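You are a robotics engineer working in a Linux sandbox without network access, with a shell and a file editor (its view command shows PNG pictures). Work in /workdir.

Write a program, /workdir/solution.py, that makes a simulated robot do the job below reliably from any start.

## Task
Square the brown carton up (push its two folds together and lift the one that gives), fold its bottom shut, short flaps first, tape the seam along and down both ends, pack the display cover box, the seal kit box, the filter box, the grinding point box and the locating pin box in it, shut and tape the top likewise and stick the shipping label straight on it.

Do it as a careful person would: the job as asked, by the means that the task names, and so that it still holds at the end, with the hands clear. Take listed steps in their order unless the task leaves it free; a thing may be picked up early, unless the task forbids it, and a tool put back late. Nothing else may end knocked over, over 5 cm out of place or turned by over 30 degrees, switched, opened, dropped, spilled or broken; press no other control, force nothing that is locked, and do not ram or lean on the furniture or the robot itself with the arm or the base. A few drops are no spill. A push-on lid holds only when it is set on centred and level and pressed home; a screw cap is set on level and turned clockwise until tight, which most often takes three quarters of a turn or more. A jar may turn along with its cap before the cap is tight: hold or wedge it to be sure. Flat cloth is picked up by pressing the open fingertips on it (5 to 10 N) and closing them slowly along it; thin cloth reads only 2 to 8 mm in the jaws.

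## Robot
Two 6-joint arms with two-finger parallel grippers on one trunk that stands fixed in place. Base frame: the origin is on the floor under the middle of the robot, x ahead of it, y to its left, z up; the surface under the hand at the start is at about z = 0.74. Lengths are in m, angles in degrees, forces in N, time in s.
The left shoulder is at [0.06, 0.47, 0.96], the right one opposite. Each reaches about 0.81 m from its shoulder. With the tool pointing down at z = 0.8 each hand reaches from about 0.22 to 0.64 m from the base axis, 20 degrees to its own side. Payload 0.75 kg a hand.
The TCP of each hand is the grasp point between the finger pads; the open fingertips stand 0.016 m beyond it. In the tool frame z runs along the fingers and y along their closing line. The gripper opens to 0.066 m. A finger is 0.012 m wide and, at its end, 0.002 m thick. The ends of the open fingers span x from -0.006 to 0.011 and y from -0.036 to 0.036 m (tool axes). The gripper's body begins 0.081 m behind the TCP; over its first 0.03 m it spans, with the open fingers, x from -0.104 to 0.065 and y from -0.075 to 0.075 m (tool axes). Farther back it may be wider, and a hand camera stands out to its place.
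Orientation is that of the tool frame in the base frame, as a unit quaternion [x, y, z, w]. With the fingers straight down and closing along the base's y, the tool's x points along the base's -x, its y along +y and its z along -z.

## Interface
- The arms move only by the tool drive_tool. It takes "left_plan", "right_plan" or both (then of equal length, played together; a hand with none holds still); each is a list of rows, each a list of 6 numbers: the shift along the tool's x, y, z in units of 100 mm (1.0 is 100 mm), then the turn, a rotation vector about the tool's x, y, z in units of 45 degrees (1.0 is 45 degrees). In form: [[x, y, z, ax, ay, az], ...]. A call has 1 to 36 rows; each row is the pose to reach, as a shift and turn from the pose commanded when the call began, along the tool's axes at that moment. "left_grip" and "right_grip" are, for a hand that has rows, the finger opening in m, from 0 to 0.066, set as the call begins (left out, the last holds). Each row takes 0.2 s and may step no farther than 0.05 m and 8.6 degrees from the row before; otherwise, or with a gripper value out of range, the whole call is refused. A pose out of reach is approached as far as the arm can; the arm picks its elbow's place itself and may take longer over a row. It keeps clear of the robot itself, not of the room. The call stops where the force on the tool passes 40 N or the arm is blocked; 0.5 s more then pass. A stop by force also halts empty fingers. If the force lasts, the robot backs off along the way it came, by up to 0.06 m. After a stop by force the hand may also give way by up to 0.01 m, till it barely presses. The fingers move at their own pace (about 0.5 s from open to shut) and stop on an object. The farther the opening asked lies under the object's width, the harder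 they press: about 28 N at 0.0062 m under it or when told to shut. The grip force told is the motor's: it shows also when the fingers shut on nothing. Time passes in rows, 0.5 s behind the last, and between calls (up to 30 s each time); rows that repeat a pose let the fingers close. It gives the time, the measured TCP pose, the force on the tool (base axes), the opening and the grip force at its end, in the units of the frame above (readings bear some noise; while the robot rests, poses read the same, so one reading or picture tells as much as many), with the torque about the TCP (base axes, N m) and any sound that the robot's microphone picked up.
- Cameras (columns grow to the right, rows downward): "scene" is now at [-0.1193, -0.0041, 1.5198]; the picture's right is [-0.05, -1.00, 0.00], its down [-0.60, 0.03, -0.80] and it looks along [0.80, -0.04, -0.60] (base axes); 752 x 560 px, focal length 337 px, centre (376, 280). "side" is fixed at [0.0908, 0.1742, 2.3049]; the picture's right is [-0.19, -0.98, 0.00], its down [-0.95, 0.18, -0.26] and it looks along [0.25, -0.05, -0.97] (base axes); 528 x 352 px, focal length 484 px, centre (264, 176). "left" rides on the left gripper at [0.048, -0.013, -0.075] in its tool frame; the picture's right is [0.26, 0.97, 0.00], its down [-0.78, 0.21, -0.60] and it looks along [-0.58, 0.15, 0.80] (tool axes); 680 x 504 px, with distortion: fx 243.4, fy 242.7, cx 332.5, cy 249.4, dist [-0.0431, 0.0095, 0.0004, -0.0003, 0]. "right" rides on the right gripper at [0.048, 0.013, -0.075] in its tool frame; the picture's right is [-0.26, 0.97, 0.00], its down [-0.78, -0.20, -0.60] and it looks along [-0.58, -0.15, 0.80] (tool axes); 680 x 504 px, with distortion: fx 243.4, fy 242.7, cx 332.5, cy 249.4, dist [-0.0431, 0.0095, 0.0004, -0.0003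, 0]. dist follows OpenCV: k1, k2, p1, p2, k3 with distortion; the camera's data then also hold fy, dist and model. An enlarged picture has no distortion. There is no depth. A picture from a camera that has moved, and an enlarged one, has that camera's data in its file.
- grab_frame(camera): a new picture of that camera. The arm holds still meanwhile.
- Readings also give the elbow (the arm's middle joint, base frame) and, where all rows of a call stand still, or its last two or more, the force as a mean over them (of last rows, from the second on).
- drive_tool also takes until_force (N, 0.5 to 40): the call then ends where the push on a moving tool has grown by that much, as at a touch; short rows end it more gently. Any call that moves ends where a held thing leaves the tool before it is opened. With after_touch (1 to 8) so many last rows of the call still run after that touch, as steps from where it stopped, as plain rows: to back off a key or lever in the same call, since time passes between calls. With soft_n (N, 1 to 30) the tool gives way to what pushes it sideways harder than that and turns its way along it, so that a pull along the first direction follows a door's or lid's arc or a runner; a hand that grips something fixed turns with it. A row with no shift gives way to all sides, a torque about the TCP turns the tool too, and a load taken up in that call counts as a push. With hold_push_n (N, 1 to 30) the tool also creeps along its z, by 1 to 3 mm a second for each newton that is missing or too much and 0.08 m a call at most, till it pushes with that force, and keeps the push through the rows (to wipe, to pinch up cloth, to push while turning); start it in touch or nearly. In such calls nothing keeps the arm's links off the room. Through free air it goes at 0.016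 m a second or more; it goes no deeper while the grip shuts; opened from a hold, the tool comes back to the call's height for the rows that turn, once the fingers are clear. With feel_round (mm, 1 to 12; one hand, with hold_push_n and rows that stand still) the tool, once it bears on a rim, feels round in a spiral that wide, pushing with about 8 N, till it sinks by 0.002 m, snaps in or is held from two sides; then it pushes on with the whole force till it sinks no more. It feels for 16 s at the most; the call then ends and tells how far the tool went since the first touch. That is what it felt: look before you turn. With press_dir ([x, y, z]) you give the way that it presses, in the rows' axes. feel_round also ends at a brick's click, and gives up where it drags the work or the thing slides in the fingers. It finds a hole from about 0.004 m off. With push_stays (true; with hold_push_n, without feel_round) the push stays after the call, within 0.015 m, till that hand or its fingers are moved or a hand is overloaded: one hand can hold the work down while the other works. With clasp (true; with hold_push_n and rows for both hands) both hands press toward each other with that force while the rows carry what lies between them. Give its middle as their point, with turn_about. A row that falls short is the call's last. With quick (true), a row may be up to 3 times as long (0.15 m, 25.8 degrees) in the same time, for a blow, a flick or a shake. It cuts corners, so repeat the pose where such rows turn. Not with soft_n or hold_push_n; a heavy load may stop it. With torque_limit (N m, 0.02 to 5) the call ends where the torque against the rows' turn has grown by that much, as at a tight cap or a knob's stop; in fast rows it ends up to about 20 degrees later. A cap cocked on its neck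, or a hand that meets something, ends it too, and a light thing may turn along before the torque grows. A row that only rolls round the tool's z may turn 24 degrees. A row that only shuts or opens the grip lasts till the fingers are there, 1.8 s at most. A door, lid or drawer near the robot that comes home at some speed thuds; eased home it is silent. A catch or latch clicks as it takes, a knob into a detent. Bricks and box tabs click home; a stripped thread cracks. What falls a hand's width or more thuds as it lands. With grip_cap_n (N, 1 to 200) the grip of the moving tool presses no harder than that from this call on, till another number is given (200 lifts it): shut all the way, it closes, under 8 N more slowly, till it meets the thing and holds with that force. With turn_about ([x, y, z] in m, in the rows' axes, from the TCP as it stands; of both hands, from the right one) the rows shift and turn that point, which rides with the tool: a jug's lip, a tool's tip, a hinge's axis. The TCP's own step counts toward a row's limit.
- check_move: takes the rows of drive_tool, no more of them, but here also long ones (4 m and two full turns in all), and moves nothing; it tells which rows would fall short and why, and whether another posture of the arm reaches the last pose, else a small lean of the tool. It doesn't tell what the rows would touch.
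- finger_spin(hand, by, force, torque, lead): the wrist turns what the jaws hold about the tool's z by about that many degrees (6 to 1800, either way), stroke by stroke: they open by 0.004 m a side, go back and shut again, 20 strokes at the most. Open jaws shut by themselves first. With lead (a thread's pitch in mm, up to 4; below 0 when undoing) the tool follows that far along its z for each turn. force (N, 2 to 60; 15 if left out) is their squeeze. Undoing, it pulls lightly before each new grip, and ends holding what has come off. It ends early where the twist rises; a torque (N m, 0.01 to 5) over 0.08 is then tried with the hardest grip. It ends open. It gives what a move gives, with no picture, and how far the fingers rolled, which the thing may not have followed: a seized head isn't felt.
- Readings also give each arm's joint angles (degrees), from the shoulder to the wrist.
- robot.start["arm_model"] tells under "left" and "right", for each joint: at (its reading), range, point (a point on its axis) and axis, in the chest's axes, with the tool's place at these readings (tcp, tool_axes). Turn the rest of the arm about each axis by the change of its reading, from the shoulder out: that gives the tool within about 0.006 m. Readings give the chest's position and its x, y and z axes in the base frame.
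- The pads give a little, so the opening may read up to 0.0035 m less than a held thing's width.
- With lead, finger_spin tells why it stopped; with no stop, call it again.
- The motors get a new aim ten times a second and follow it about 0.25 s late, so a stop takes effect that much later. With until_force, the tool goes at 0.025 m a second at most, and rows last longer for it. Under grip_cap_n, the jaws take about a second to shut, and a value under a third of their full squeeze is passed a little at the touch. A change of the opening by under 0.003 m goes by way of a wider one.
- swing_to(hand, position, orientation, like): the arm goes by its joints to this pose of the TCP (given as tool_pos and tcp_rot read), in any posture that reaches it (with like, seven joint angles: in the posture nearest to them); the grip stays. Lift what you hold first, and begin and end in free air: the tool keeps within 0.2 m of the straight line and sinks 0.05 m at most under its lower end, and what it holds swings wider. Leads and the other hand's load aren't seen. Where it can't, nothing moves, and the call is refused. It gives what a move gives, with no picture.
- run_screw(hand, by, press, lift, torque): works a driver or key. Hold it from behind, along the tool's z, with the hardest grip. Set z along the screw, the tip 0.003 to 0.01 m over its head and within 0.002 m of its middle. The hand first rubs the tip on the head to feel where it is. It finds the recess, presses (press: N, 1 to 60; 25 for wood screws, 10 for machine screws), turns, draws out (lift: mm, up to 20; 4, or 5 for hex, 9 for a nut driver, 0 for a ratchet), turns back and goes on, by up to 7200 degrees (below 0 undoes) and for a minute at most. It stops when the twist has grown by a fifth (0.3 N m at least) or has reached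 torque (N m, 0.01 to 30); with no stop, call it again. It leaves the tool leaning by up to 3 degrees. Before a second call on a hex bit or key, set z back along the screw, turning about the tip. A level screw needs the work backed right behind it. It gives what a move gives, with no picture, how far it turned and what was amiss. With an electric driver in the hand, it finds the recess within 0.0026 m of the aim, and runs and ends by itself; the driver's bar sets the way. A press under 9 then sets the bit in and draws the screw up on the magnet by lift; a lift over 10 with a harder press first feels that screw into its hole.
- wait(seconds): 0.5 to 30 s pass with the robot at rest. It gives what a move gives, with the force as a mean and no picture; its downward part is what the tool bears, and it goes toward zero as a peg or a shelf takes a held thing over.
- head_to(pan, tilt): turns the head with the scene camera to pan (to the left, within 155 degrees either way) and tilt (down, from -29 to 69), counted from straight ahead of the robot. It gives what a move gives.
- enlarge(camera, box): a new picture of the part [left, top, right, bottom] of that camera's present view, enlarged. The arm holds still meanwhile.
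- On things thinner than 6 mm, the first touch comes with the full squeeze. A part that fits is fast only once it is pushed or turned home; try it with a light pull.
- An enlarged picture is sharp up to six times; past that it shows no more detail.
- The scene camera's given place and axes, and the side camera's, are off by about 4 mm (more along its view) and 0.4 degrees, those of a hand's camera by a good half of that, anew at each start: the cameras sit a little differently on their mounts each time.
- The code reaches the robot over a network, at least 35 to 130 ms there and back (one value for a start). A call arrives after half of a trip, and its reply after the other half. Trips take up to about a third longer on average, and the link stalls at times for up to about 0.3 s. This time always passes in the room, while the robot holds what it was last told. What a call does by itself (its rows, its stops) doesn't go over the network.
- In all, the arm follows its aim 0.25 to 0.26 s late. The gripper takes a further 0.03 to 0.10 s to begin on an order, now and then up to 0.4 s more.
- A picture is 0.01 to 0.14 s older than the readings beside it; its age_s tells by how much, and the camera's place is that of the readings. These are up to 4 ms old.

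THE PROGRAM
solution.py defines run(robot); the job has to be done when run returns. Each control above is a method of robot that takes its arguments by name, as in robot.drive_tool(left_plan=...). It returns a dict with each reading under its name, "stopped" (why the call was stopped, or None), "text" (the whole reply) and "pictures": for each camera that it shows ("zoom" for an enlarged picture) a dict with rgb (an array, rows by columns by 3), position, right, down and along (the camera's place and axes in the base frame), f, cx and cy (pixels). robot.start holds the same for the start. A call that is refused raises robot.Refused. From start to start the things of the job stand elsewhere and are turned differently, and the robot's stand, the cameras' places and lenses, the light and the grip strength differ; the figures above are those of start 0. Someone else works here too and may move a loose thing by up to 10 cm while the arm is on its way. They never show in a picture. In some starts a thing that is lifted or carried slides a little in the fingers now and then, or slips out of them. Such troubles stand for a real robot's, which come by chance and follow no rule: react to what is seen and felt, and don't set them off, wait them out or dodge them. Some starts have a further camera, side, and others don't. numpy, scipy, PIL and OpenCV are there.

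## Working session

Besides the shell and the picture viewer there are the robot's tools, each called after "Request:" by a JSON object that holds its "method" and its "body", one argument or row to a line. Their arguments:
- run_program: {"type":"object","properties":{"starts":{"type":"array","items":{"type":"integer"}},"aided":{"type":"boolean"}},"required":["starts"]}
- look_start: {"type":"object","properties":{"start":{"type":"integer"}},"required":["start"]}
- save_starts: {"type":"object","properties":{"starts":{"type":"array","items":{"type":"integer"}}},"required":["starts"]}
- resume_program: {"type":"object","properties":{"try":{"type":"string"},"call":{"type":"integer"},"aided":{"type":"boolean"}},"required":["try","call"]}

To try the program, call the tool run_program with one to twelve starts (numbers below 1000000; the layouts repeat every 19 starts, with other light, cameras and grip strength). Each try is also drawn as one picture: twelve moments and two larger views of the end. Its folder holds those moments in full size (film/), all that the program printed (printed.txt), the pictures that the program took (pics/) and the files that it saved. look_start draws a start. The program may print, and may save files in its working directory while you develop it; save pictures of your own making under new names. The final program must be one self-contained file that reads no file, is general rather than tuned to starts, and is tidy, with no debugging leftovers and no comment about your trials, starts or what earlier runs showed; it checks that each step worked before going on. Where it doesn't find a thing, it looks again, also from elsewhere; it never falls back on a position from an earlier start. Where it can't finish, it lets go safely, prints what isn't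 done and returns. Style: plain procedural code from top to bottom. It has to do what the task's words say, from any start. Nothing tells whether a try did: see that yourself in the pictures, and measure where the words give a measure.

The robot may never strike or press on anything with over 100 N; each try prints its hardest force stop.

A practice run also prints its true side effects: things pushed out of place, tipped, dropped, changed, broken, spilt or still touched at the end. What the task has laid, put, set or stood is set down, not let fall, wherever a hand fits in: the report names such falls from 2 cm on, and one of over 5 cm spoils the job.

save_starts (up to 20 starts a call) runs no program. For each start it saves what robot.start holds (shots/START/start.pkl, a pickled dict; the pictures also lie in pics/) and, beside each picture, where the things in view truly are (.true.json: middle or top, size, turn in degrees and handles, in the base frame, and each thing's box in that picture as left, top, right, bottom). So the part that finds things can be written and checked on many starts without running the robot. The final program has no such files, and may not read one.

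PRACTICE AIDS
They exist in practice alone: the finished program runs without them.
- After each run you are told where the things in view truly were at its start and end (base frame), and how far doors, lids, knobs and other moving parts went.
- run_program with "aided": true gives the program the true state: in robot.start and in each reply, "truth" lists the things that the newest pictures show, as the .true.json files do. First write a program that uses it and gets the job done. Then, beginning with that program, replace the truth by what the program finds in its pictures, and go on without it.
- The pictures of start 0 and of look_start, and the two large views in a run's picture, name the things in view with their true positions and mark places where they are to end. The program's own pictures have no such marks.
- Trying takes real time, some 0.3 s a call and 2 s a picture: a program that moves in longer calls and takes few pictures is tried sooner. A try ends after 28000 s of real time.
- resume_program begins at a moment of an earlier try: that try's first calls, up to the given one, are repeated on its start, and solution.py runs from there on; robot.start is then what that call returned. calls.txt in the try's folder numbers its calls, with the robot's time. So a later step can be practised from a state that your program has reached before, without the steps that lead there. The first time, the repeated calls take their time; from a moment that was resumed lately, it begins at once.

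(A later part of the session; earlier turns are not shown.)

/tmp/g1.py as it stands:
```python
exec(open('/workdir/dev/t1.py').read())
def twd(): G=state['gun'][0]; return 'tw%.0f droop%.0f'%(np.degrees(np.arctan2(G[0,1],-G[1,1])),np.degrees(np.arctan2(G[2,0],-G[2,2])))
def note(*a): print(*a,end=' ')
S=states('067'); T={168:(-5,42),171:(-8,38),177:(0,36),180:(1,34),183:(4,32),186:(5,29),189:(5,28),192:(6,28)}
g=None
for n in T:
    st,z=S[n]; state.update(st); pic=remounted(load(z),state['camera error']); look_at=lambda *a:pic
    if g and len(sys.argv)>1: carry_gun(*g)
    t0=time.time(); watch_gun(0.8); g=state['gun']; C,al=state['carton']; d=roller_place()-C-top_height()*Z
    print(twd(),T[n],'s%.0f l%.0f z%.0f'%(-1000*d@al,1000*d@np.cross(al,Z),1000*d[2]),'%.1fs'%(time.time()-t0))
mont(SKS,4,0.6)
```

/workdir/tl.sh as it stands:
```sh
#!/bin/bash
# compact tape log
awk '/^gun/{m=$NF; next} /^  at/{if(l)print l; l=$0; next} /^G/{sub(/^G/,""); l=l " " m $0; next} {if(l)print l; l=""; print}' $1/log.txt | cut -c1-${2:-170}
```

```bash
cd /workdir; grep -c REFUSED runs/0[5-8]*/log.txt | grep -v ":0"; cat dev/g2.py dev/g3.py; ./tl.sh runs/080_start20 150 | sed -n '/MARK gun/,/MARK taping the bottom/p' | grep -v SHORT | head -80
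```

```text
runs/062_start1/log.txt:2
runs/070_start1/log.txt:1
runs/080_start19/log.txt:4
runs/080_start24/log.txt:4
exec(open('/workdir/dev/g1.py').read())
import sys,os
def episodes():
    if os.path.exists('/tmp/eps.pkl'): return pickle.load(open('/tmp/eps.pkl','rb'))
    E=[]
    for run in ['080_start%d'%s for s in (22,31,27,19,20,23,24,25)]+['079_start%d'%s for s in (21,22,31)]:
        last=None
        for n,st,st2,z,g in frames(run):
            if last is None or n-last>25: E.append((run,[]))
            last=n; m=g.split('|')[1].split()
            if len(m)<6: continue
            c,a=st['carton']; top=c+(TABLE+HEIGHT+st['bottom up']*LONG_FLAP)*Z
            state.update(st); P=top+(-a*float(m[0])+np.cross(Z,-a)*float(m[1])+Z*float(m[2]))/1000
            p,R,_=measured('right'); E[-1][1].append((n,st,z,R.T@(P-p),st2['roll'][1]))
    pickle.dump(E,open('/tmp/eps.pkl','wb')); return E
def track(ep,N=32):
    run,F=ep; held=F[0][1]['roll']; out=[]
    for k,(n,st,z,true,old) in enumerate(F[:N]):
        pic=view(st,z); MER.clear(); held=STEP(pic,held,k==0); out.append(np.r_[held[1]-true,old-true,MER[-1]])
    out=np.array(out); out[:,:6]-=np.median(out[:12,:6],0)
    e,o=1000*np.linalg.norm(out[:,:3],axis=1),1000*np.linalg.norm(out[:,3:6],axis=1)
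    return '%s %d new med %.1f max %.0f | old med %.1f max %.0f | merit %.2f..%.2f '%(run[-7:],F[0][0],np.median(e),e.max(),np.median(o),o.max(),out[:,6].min(),np.median(out[:,6]))+' '.join('%d:%.0f(%.2f)'%(F[i][0],e[i],out[i,6]) for i in range(len(e)) if e[i]>9)[:110]
MER=[]
def note(*a):
    if a[0]=='gun': MER.append(a[2])
def sketch(*a): pass
def STEP(pic,held,first):
    return fit_gun(pic,held,(0.006,0.003 if first else 0.0005,0.006,2 if first else 0.5,10,12),0.2,blurs=(20,9,4),rows=160,rounds=18) or fit_gun(pic,held,(0.008,0.001,0.008,1,16,30),0.2,blurs=(30,15,8,4),rows=300,rounds=22) or held
if len(sys.argv)>1: exec(open(sys.argv[1]).read())
if __name__=='__main__':
    import multiprocessing as mp; cv2.setNumThreads(1)
    with mp.Pool(2) as P:
        for l in P.imap(track,episodes()): print(l,flush=True)
exec(open('/workdir/dev/g1.py').read())
def shows():
    out=[]
    for run in ['080_start%d'%s for s in (22,31,27,19,20,23,24)]+['079_start21']:
        d='/workdir/runs/'+run; S={}
        for l in open(d+'/states.txt'):
            n,b=eval(l[7:]); S[n]=b
        en=[int(l.split()[0]) for l in open(d+'/calls.txt') if l.split()[-1]=='enlarge']
        Zs=dict(zip(en,sorted(glob.glob(d+'/pics/*_zoom.png'),key=lambda f:int(f.split('/')[-1].split('_')[0]))))
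        L=open(d+'/log.txt').read().split('\n')
        for i,l in enumerate(L):
            if l.startswith('tape shows'):
                n=int([x for x in L[i:] if x.startswith('MARK taped')][0].split()[2]); st=pickle.loads(base64.b64decode(S[n-1]))
                out.append((run,n,st,remounted(load(Zs[n]),st['camera error'])))
    return out
def strip(st,pic):
    state.update(st); centre,along=st['carton']; top=centre+top_height()*Z; right=np.cross(along,Z)
    s,a=np.mgrid[0.12:-0.19:-0.001,-0.08:0.08:0.001]; s=s[...,None]; a=a[...,None]
    P=top+np.maximum(s,-LENGTH/2)*along+np.minimum(s+LENGTH/2,0)*Z+a*right
    return cv2.remap(pic['rgb'],np.float32(project(pic,P)-0.5),None,cv2.INTER_LINEAR)
MARK gun 159 t 228.9
 0.24 h -154 9 25 r79 y-2 n-1 | -145 2 28 r82 y-0 n-3 | tw-3 dr44 0.43 s -150 -1 25 r80 y0 n-4 | -147 2 28 r81 y-1 n-3 | tw-0 dr47
  at -145 -27 -> -146 -24  0.27 h -145 -5 -23 r81 y0 n-4 | -140 1 -21 r83 y1 n-2 | tw0 dr48
  at -126 -27 -> -106 -30 rip 0.25 h -117 1 -26 r79 y-4 n-1 | -124 5 -30 r78 y-2 n1 | tw-4 dr48
  at -126 -27 -> -109 -29  0.27 h -122 2 -30 r78 y-5 n1 | -125 11 -32 r79 y-6 n4 | tw-10 dr46
  at -126 -34 -> -115 -38 rip 0.27 h -124 5 -39 r79 y-3 n1 | -125 11 -39 r80 y-2 n3 | tw-14 dr44
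  at -126 -27 -> -124 -29 rip
  at -126 -5 -> -124 -8 rip 0.28 h -127 2 -10 r80 y-0 n-1 | -124 9 -9 r83 y-0 n1 | tw-15 dr43
  at -126 -2 -> -129 -3  0.28 h -128 -1 -4 r80 y1 n-3 | -124 9 -2 r82 y-1 n0 | tw-14 dr44
  at -126 13 -> -116 13 rip
  at -96 16 -> -89 15  0.26 h -78 -10 10 r83 y3 n-3 | -63 3 17 r89 y2 n-0 | tw-9 dr46 0.41 s -73 0 10 r84 y0 n-1 | -62 5 17 r89 y-1 n-0 | tw-10 dr43
  at -94 12 -> -81 7 rip 0.27 h -79 2 6 r77 y-0 n-0 | -67 5 13 r82 y1 n-0 | tw-9 dr42
  at -70 12 -> -61 6 rip 0.28 h -60 6 6 r76 y-1 n-0 | -48 9 13 r81 y-2 n0 | tw-9 dr41
  at -45 12 -> -37 6 rip 0.27 h -36 6 6 r76 y-0 n-0 | -25 8 13 r81 y2 n-0 | tw-9 dr40
match [  0.4237  -0.0316 -26.8776   0.2023  89.9768  90.0305  90.5586  89.9353] 0.31
 C=([0.388, -0.102, 0.866], -27.0, 90) Fbf=90.4 bbf=90.4 btf=-1.0 bw=89.9 lbf=91.7 rbf=91.8 rw=90.1
MARK aside 188 t 259.1
  at -15 12 -> -7 6 rip
  at 15 12 -> 23 5 rip
  at 40 12 -> 48 5 rip
  at 65 12 -> 73 5 rip 0.28 h 75 8 5 r76 y-0 n0 | 87 9 14 r81 y1 n0 | tw-8 dr39
  at 90 12 -> 88 5 rip 0.27 h 89 7 6 r76 y-0 n-0 | 100 10 13 r80 y-0 n0 | tw-8 dr38
  at 90 12 -> 97 7  0.27 h 99 12 10 r51 y0 n1 | 105 11 12 r53 y-0 n1 | tw-9 dr35
  at 90 12 -> 95 7  0.3 h 92 7 12 r29 y-1 n1 | 98 8 10 r32 y-1 n1 | tw-11 dr33
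  at 106 12 -> 104 10  0.3 h 102 7 12 r29 y-1 n0 | 110 6 10 r33 y0 n-0 | tw-12 dr32
  at 116 14 -> 118 15  0.08 h 118 1 15 r30 y-2 n-1 | 161 23 -15 r46 y18 n-6 | tw-12 dr32
  at 130 10 -> 130 11  0.08 h 130 -0 11 r30 y-2 n-1 | 171 23 -18 r46 y17 n-6 | tw-12 dr32
  at 126 -6 -> 126 -5  0.06 h 126 -1 -5 r30 y-2 n-1 | 169 22 -36 r46 y17 n-6 | tw-12 dr32
  at 126 -6 -> 107 -2  0.09 h 107 1 -2 r29 y-0 n-1 | 149 24 -33 r45 y19 n-6 | tw-12 dr32
  at 126 -6 -> 96 -1  0.08 h 96 3 -1 r28 y0 n-0 | 140 26 -33 r44 y19 n-5 | tw-12 dr32
  at 126 -6 -> 92 0  0.09 h 92 4 0 r27 y1 n-0 | 133 25 -31 r43 y20 n-6 | tw-12 dr32
   214 heard: snap
  at 126 -27 -> 93 -20 snap 0.09 h 93 4 -20 r28 y1 n-0 | 135 28 -50 r44 y19 n-5 | tw-12 dr32
  at 126 -27 -> 93 -20  0.08 h 93 4 -20 r28 y1 n-0 | 133 29 -50 r43 y19 n-5 | tw-12 dr32
  at 126 -34 -> 93 -27  0.09 h 93 3 -27 r28 y1 n-0 | 135 27 -58 r44 y20 n-5 | tw-12 dr32
  at 126 -40 -> 93 -33  0.09 h 93 3 -33 r28 y1 n-0 | 134 28 -63 r43 y20 n-5 | tw-12 dr32
  at 126 -46 -> 93 -40  0.09 h 93 3 -40 r28 y1 n-0 | 134 28 -69 r43 y20 n-5 | tw-12 dr32
  at 126 -52 -> 93 -45  0.09 h 93 3 -45 r28 y1 n-0 | 133 29 -74 r43 y20 n-5 | tw-12 dr32
near wall -0.052 False
  at 126 -52 -> 99 -46 
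  at 126 -52 -> 98 -45 
  at 126 -52 -> 100 -44 
  at 126 -52 -> 103 -43 
  at 160 -52 -> 160 -51 
  at 170 50 -> 167 50  0.06 h 167 0 50 r60 y-1 n-2 | 212 22 47 r74 y15 n2 | tw-12 dr32
match [  0.4249  -0.0294 -26.7673   0.3326  89.985   90.0136  89.8854  90.0638] 0.269
tape shows [1.06 1.07 1.09 1.1  1.12 1.14 1.16 1.17 1.18 1.19 1.2  1.   1.01]
TAPED False
MARK taped 235 t 313.2
 0.14 h -147 -1 25 r90 y-1 n-2 | -116 -36 40 r101 y16 n-8 | tw-12 dr32 0.08 s -147 -1 25 r90 y-1 n-2 | -117 -36 39 r100 y16 n-8 | tw-12 dr32
  at -145 -27 -> -152 -18  0.13 h -152 0 -18 r89 y0 n-3 | -126 -39 -5 r98 y16 n-11 | tw-12 dr32
  at -126 -27 -> -106 -32  0.13 h -106 -6 -32 r92 y-0 n-2 | -121 -13 -37 r90 y-0 n-6 | tw-12 dr32
  at -126 -27 -> -106 -32  0.13 h -106 -6 -32 r92 y-0 n-2 | -122 -11 -37 r89 y-2 n-6 | tw-12 dr32
  at -126 -34 -> -105 -36  0.11 h -105 -6 -36 r93 y0 n-2 | -122 -13 -42 r89 y1 n-6 | tw-12 dr32
  at -126 -40 -> -105 -41  0.12 h -105 -6 -41 r92 y-0 n-2 | -122 -11 -47 r89 y-2 n-6 | tw-12 dr32
  at -126 -46 -> -105 -50  0.12 h -105 -6 -50 r93 y0 n-2 | -122 -14 -56 r89 y2 n-6 | tw-12 dr32
  at -126 -52 -> -105 -56  0.12 h -105 -6 -56 r93 y0 n-2 | -122 -12 -62 r89 y1 n-6 | tw-12 dr32
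  at -126 -27 -> -102 -35 rip
  at -126 -5 -> -102 -11  0.12 h -102 -5 -11 r93 y-1 n-1 | -122 -9 -18 r89 y-1 n-5 | tw-12 dr32
  at -126 -2 -> -120 -7 rip 0.16 h -120 -2 -7 r89 y0 n-2 | -122 -15 -10 r90 y5 n-7 | tw-12 dr32
  at -126 13 -> -125 15 rip
  at -96 16 -> -87 15  0.21 h -65 13 17 r95 y2 n2 | -68 -23 18 r96 y7 n-8 | tw-5 dr28 0.11 s -65 13 17 r95 y2 n2 | -68 -23 18 r96 y7 n-8 | tw-5 dr28
  at -94 12 -> -84 12  0.18 h -84 -0 12 r86 y-0 n-2 | -63 -20 17 r93 y4 n-8 | tw-5 dr28
  at -70 12 -> -63 15  0.21 h -52 -25 13 r79 y1 n-11 | -42 -16 15 r83 y-1 n-8 | tw-1 dr36
  at -45 12 -> -38 12  0.21 h -41 -6 13 r75 y-1 n-2 | -40 -17 14 r76 y-2 n-5 | tw-2 dr36
  at -45 60 -> -42 65  0.21 h -44 -2 64 r75 y-1 n-3 | -42 -10 66 r76 y-3 n-5 | tw-2 dr37
FAR END FAILED
   271 heard: snap
match [  0.4245  -0.029  -26.8585   0.275   89.9763  89.9791  89.8625  89.9954] 0.266
TAPED False
MARK taped 272 t 356.9
 0.23 h -143 -7 24 r85 y-1 n-4 | -137 -11 27 r87 y1 n-5 | tw-2 dr39 0.45 s -140 -11 25 r85 y-1 n-5 | -139 -10 27 r87 y1 n-5 | tw-2 dr40
  at -145 -27 -> -147 -25  0.22 h -152 6 -26 r82 y-1 n-0 | -142 0 -22 r87 y2 n-2 | tw-4 dr38
  at -126 -27 -> -108 -28 rip 0.14 h -108 -6 -28 r86 y0 n-2 | -122 -6 -26 r83 y-1 n-3 | tw-4 dr38
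  at -126 -27 -> -107 -28  0.13 h -107 -6 -28 r86 y-0 n-2 | -122 -7 -26 r83 y1 n-3 | tw-4 dr38
  at -126 -34 -> -105 -33  0.14 h -105 -6 -33 r86 y-0 n-2 | -122 -6 -32 r83 y-1 n-3 | tw-4 dr38
  at -126 -40 -> -105 -38 rip 0.13 h -105 -6 -38 r86 y0 n-2 | -122 -6 -37 r83 y-1 n-3 | tw-4 dr38
  at -126 -27 -> -105 -28 rip
  at -126 -5 -> -103 -7 rip 0.16 h -103 -5 -7 r86 y-1 n-2 | -122 -7 -7 r82 y-0 n-3 | tw-4 dr38
  at -126 -2 -> -112 -1  0.16 h -112 -3 -1 r84 y-0 n-2 | -120 -4 -0 r83 y0 n-3 | tw-4 dr38
```

```bash
cd /workdir; grep -B2 -A2 REFUSED runs/062_start1/log.txt runs/070_start1/log.txt | cut -c1-200; grep -n "MARK\|^stance\|^rise\|^[0-9][0-9] [0-9-]*$\|^match\|^slots" runs/080_start22/log.txt | sed -n 1,50p | cut -c1-120
```

```text
runs/062_start1/log.txt-(array([ 0.4954, -0.2594,  0.    ]), array([ 0.992 , -0.1263,  0.    ])) None
runs/062_start1/log.txt-MARK parked 134 t 189.1
runs/062_start1/log.txt:REFUSED it found no way there; nothing moved [  23.  130.   13.   -0.   37. -150.] [ 0.5401 -0.2651  0.095 ]
runs/062_start1/log.txt:REFUSED it found no way there; nothing moved [  23.  130.   13.   -0.   37. -150.] [ 0.5401 -0.2651  0.095 ]
--
runs/070_start1/log.txt-grip l tip [0.545 0.449 0.75 ] err [ 0.  1. -1.] rot [ 0.1 -0.1  0. ] F [ 0. -1.  4.] w 0.0573 q [   7.   38.   93.  -12.   44. -116.]
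runs/070_start1/log.txt-up l tip [0.543 0.447 0.941] err [-1. -1. -3.] rot [-0.2  0.2 -0.1] F [ 1. -1. -5.] w 0.0573 q [   7.   22.   81.   -8.   72. -122.]
runs/070_start1/log.txt:REFUSED it found no way there; nothing moved [ 53.  40.  48.  -2.  81. 116.] [0.4155 0.0154 0.9685]
runs/070_start1/log.txt-put l tip [0.418 0.007 0.763] err [ 3. -2.  4.] rot [-0.3  0.3 -0.1] F [-2.  0.  3.] w 0.0573 q [ 52.  56.  53.  -2.  66. 116.]
runs/070_start1/log.txt-      C=([0.378, -0.062, 0.792], 154.0, 90)
11:match [-0.0031  0.001   0.      0.      0.      2.0409] 0.466
12:MARK finding the things 64 t 60.9
14:slots [  0.373   0.472   0.085 -82.   ]
15:match [  0.4695   0.0819 -81.5674] 0.231
16:stance (np.float64(0.9544288607389868), (0, (0, -5)))
19:rise -8.613264950350702e-06
26:12 0
27:14 0
28:17 0
29:26 -1
30:36 -2
31:slots [  0.369   0.472   0.081 -82.   ]
32:match [  0.4707   0.0774 -82.1141] 0.231
33:stance (np.float64(2.0648279319045195), (0, (0, -10)))
36:rise 0.0019616207678823773
43:12 0
44:14 -1
45:17 0
46:26 -1
47:36 -2
48:slots [  0.388   0.47    0.075 -82.   ]
49:match [  0.4709   0.0731 -82.2463] 0.235
50:stance (np.float64(4.208200793572302), (0.015, (0, -10)))
53:rise 0.0033626630073943942
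60:12 -2
61:14 33
62:slots [  0.35    0.471   0.04  -80.   ]
63:match [  0.4687   0.0385 -80.7114] 0.236
64:stance (np.float64(21.578155489054485), (0.03, (0, -10)))
67:rise 0.0062403162062593005
74:12 0
75:14 0
76:17 2
77:26 6
78:36 13
87:match [  0.3779  -0.0242 -88.721   91.6369] 0.285
89:MARK squaring up 144 t 176.2
97:match [  0.3833  -0.0001 -89.7045  -0.5551   1.0988   1.4563   3.3685  -8.6164] 0.253
99:MARK stood 156 t 196.3
103:match [  0.3795  -0.0003 -90.2994  -1.8564  87.2396  89.9405   3.288   -8.8129] 0.23
104:MARK short 171 t 231.4
106:match [  0.3773  -0.0255 -22.2603  -2.52    87.9562  87.5924  -0.4483  -2.3484] 0.269
110:MARK shutting the bottom 190 t 261.9
112:match [  0.3687  -0.024  -18.3711  -1.7052  89.9893  90.0199  90.362   90.1282] 0.238
113:match [-0.0035  0.001   0.      0.      0.      2.021 ] 0.462
115:MARK gun 204 t 281.9
168:match [  0.3691  -0.0246 -18.6071  -1.5664  90.0335  89.9903  90.0457  90.0642] 0.233
170:MARK taped 241 t 317.4
212:match [  0.3761  -0.0217 -18.8593  -0.8821  90.0247  90.0244  90.24    90.0404] 0.288
214:MARK aside 271 t 347.5
```

```bash
cd /workdir; sed -n 14,90p runs/080_start22/log.txt | cut -c1-140; for s in 19 20 23 24 25 27 31; do echo $s; grep "^rise\|^1[247] [0-9-]*$\|^[23]6 [0-9-]*$" runs/080_start$s/log.txt | cut -c1-14 | tr '\n' ';'; echo; done
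```

```text
slots [  0.373   0.472   0.085 -82.   ]
match [  0.4695   0.0819 -81.5674] 0.231
stance (np.float64(0.9544288607389868), (0, (0, -5)))
table l tip [0.45  0.202 0.741] err [-1. -2.  2.] rot [-0.5 -0.  -0.4] F [-7.  4.  9.] w 0.0 q [ 23.  37. 105.  51.  33. -11.]
table r tip [ 0.51  -0.173  0.747] err [ 3. -1.  4.] rot [ 0.2  0.5 -0.1] F [-9. -6. 10.] w 0.0301 q [25. 52. 67. 24. 62.  6.]
rise -8.613264950350702e-06
hinge l tip [0.449 0.201 0.744] err [-1. -1.  1.] rot [-0.1 -0.  -0.1] F [ 5. -2. -4.] w 0.0 q [ 23.  36. 105.  51.  33. -11.]
hinge r tip [ 0.506 -0.169  0.753] err [-1. -1. -1.] rot [-0.   0.3 -0.3] F [ 8.  2. -3.] w 0.0301 q [26. 51. 68. 24. 62.  7.]
touch l tip [0.452 0.18  0.744] err [-1. -1.  1.] rot [-0.2  0.2 -0.1] F [-5.  6.  3.] w 0.0 q [ 26.  38. 102.  49.  33.  -7.]
touch r tip [ 0.507 -0.171  0.753] err [-0. -3. -2.] rot [-0.1  0.3 -0.4] F [ 7.  2. -3.] w 0.0304 q [26. 51. 68. 24. 62.  7.]
pinch l tip [0.452 0.18  0.743] err [-2. -7.  2.] rot [-0.4 -0.  -0.3] F [1. 5. 7.] w 0.0 q [ 26.  38. 102.  49.  33.  -7.]
pinch r tip [ 0.507 -0.17   0.753] err [ 0. -2. -1.] rot [-0.   0.2 -0.6] F [ 1. -8. -3.] w 0.0313 q [26. 51. 68. 24. 61.  7.]
12 0
14 0
17 0
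26 -1
36 -2
slots [  0.369   0.472   0.081 -82.   ]
match [  0.4707   0.0774 -82.1141] 0.231
stance (np.float64(2.0648279319045195), (0, (0, -10)))
table l tip [0.452 0.2   0.741] err [-1. -1.  2.] rot [ 0.1  0.2 -0.3] F [-9.  5. 10.] w 0.0 q [ 23.  37. 104.  49.  33.  -9.]
table r tip [ 0.51  -0.177  0.748] err [ 3. -1.  4.] rot [ 0.3 -0.2 -0.5] F [-10.  -4.   4.] w 0.0297 q [24. 55. 62. 24. 68.  8.]
rise 0.0019616207678823773
hinge l tip [0.452 0.199 0.743] err [ 0. -1.  0.] rot [-0.1  0.   0.1] F [ 4. -1. -4.] w 0.0 q [ 23.  37. 104.  49.  34.  -9.]
hinge r tip [ 0.504 -0.174  0.754] err [-3. -1. -2.] rot [-0.2  0.4 -0. ] F [ 9.  3. -3.] w 0.0297 q [25. 54. 63. 24. 69.  9.]
touch l tip [0.455 0.176 0.744] err [-1. -2.  1.] rot [-0.3 -0.2  0.2] F [-6.  6.  2.] w 0.0 q [ 26.  38. 101.  48.  33.  -5.]
touch r tip [ 0.504 -0.176  0.754] err [-2. -3. -2.] rot [-0.5  0.3 -0.1] F [ 9.  2. -2.] w 0.0301 q [25. 54. 63. 23. 69.  9.]
pinch l tip [0.455 0.176 0.743] err [-1. -7.  2.] rot [-0.3 -0.4 -0.3] F [2. 5. 5.] w 0.0 q [ 26.  38. 101.  48.  33.  -6.]
pinch r tip [ 0.505 -0.175  0.754] err [-1. -2. -2.] rot [-0.3  0.1 -0.3] F [11. -5. -2.] w 0.0311 q [25. 54. 63. 24. 69.  9.]
12 0
14 -1
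17 0
26 -1
36 -2
slots [  0.388   0.47    0.075 -82.   ]
match [  0.4709   0.0731 -82.2463] 0.235
stance (np.float64(4.208200793572302), (0.015, (0, -10)))
table l tip [0.471 0.198 0.742] err [ 2. -1.  3.] rot [-0.1 -0.2 -0. ] F [-4.  1.  3.] w 0.0 q [23. 39. 99. 47. 35. -7.]
table r tip [ 0.52  -0.181  0.748] err [-1. -2.  4.] rot [0.3 0.4 0.2] F [-6. -4. 10.] w 0.0297 q [23. 57. 58. 24. 71.  8.]
rise 0.0033626630073943942
hinge l tip [0.474 0.198 0.745] err [2. 1. 1.] rot [-0.1 -0.2  0.6] F [ 2. -2.  2.] w 0.0 q [22. 39. 99. 47. 35. -7.]
hinge r tip [ 0.521 -0.175  0.76 ] err [1. 0. 2.] rot [-0.3 -0.1  0.1] F [ 1.  0. -2.] w 0.0297 q [24. 57. 56. 23. 72. 10.]
touch l tip [0.471 0.168 0.744] err [-4. -8.  0.] rot [-0.3 -0.1 -0.4] F [-6.  4.  2.] w 0.0 q [26. 41. 96. 46. 35. -3.]
touch r tip [ 0.522 -0.175  0.76 ] err [ 1. -0.  2.] rot [-0.4 -0.4  0.2] F [ 1. -1. -2.] w 0.0297 q [24. 56. 56. 23. 72. 10.]
pinch l tip [0.469 0.167 0.743] err [ -2. -14.   2.] rot [-0.8 -0.3 -0.1] F [ 8. -1.  1.] w 0.0 q [26. 41. 96. 47. 34. -3.]
pinch r tip [ 0.505 -0.144  0.762] err [-16.  31.   5.] rot [ 1.2 -0.   2.5] F [ 3.  2. -4.] w 0.0297 q [27. 56. 56. 24. 72. 10.]
12 -2
14 33
slots [  0.35    0.471   0.04  -80.   ]
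match [  0.4687   0.0385 -80.7114] 0.236
stance (np.float64(21.578155489054485), (0.03, (0, -10)))
table l tip [0.479 0.168 0.741] err [1. 2. 2.] rot [ 0.1  0.2 -0. ] F [-12.   6.  10.] w 0.0 q [26. 42. 94. 44. 35.  1.]
table r tip [ 0.546 -0.205  0.753] err [6. 5. 9.] rot [ 0.9 -0.7 -0.1] F [-8. -2.  9.] w 0.029 q [20. 60. 51. 23. 75.  5.]
rise 0.0062403162062593005
hinge l tip [0.479 0.169 0.744] err [0. 1. 1.] rot [-0.   0.2  0.1] F [ 2. -2. -4.] w 0.0 q [26. 41. 94. 43. 35.  1.]
hinge r tip [ 0.537 -0.208  0.756] err [-3. -2. -4.] rot [-0.8  0.4 -0.1] F [12.  4. -3.] w 0.0297 q [21. 58. 53. 22. 76.  6.]
touch l tip [0.48  0.142 0.744] err [-2. -4.  1.] rot [-0.2  0.3 -0.3] F [-3.  4.  3.] w 0.0 q [29. 43. 90. 42. 36.  6.]
touch r tip [ 0.537 -0.209  0.756] err [-2. -3. -4.] rot [-1.1  0.1 -0.1] F [11.  3. -4.] w 0.0299 q [21. 58. 53. 21. 76.  7.]
pinch l tip [0.481 0.142 0.743] err [-1. -7.  2.] rot [-0.6  0.2  0.2] F [4. 4. 6.] w 0.0 q [29. 43. 91. 43. 35.  5.]
pinch r tip [ 0.537 -0.208  0.758] err [-3. -2. -2.] rot [-0.8  0.4 -0.2] F [ -3. -10.  -2.] w 0.0311 q [21. 58. 53. 22. 76.  7.]
12 0
14 0
17 2
26 6
36 13
82 l tip [0.408 0.103 0.75 ] err [-2. -5.  4.] rot [-0.5  0.1  0.1] F [-1.  4.  0.] w 0.0 q [ 34.  39. 101.  60.  33. -16.]
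82 r tip [ 0.406 -0.12   0.902] err [-4.  3.  2.] rot [ 0.2 -0.1  0.3] F [7. 2. 2.] w 0.0299 q [35. 20. 97. 33. 50. 16.]
133 l tip [0.411 0.208 0.946] err [ 1. -0.  0.] rot [-0.1  0.1  0.2] F [ 0. -1. -4.] w 0.0 q [ 21.   9. 105.  39.  58.   2.]
133 r tip [ 0.419 -0.01   0.86 ] err [  9. -10.  -1.] rot [-0.6 -0.2 -0.9] F [-6. -9.  8.] w 0.0295 q [44. 37. 75. 27. 49. 31.]
 C=([0.376, -0.021, 0.742], -88.0, 1) Ftf=1.4 bbf=0.0 btf=0.0 bw=45.0 lw=135.0 rbf=-0.0 rtf=-0.0 rw=135.0
88 l tip [0.413 0.209 0.95 ] err [3. 0. 4.] rot [-0.2 -0.4  0.2] F [ 1. -1. -2.] w 0.0 q [ 21.   9. 104.  39.  58.   2.]
88 r tip [ 0.409 -0.107  0.902] err [-1.  1.  1.] rot [ 0.2 -0.4  0.2] F [6. 5. 1.] w 0.0295 q [36. 21. 94. 32. 50. 18.]
 C=([0.374, -0.025, 0.742], -89.0, 0) bbf=0.0 btf=0.0 bw=84.8 ltf=0.0 lw=95.2 rbf=-0.0 rtf=-0.0 rw=95.2
match [  0.3779  -0.0242 -88.721   91.6369] 0.285
 C=([0.374, -0.025, 0.742], -89.0, 0) btf=0.0 bw=87.8 lbf=0.0 ltf=0.0 lw=92.2 rbf=-0.0 rtf=-0.0 rw=92.2
MARK squaring up 144 t 176.2
 C=([0.374, -0.025, 0.742], -89.0, 0) btf=0.0 bw=87.8 lbf=0.0 ltf=0.0 lw=92.2 rbf=-0.0 rtf=-0.0 rw=92.2
19
rise 0.0004583;12 -1;14 1;17 2;26 7;36 15;
20
rise -0.002151;12 51;rise -0.004181;12 0;14 1;17 5;26 10;36 19;
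23
rise -0.000733;12 -1;14 0;17 3;26 8;36 16;
24
rise -0.001244;12 0;14 2;17 4;26 8;36 16;
25
rise 0.0025838;12 0;14 1;17 2;26 7;36 15;
27
rise -0.002006;12 -1;14 0;17 4;26 9;36 17;
31
rise 0.0014176;12 -1;14 2;17 3;26 8;36 16;
```

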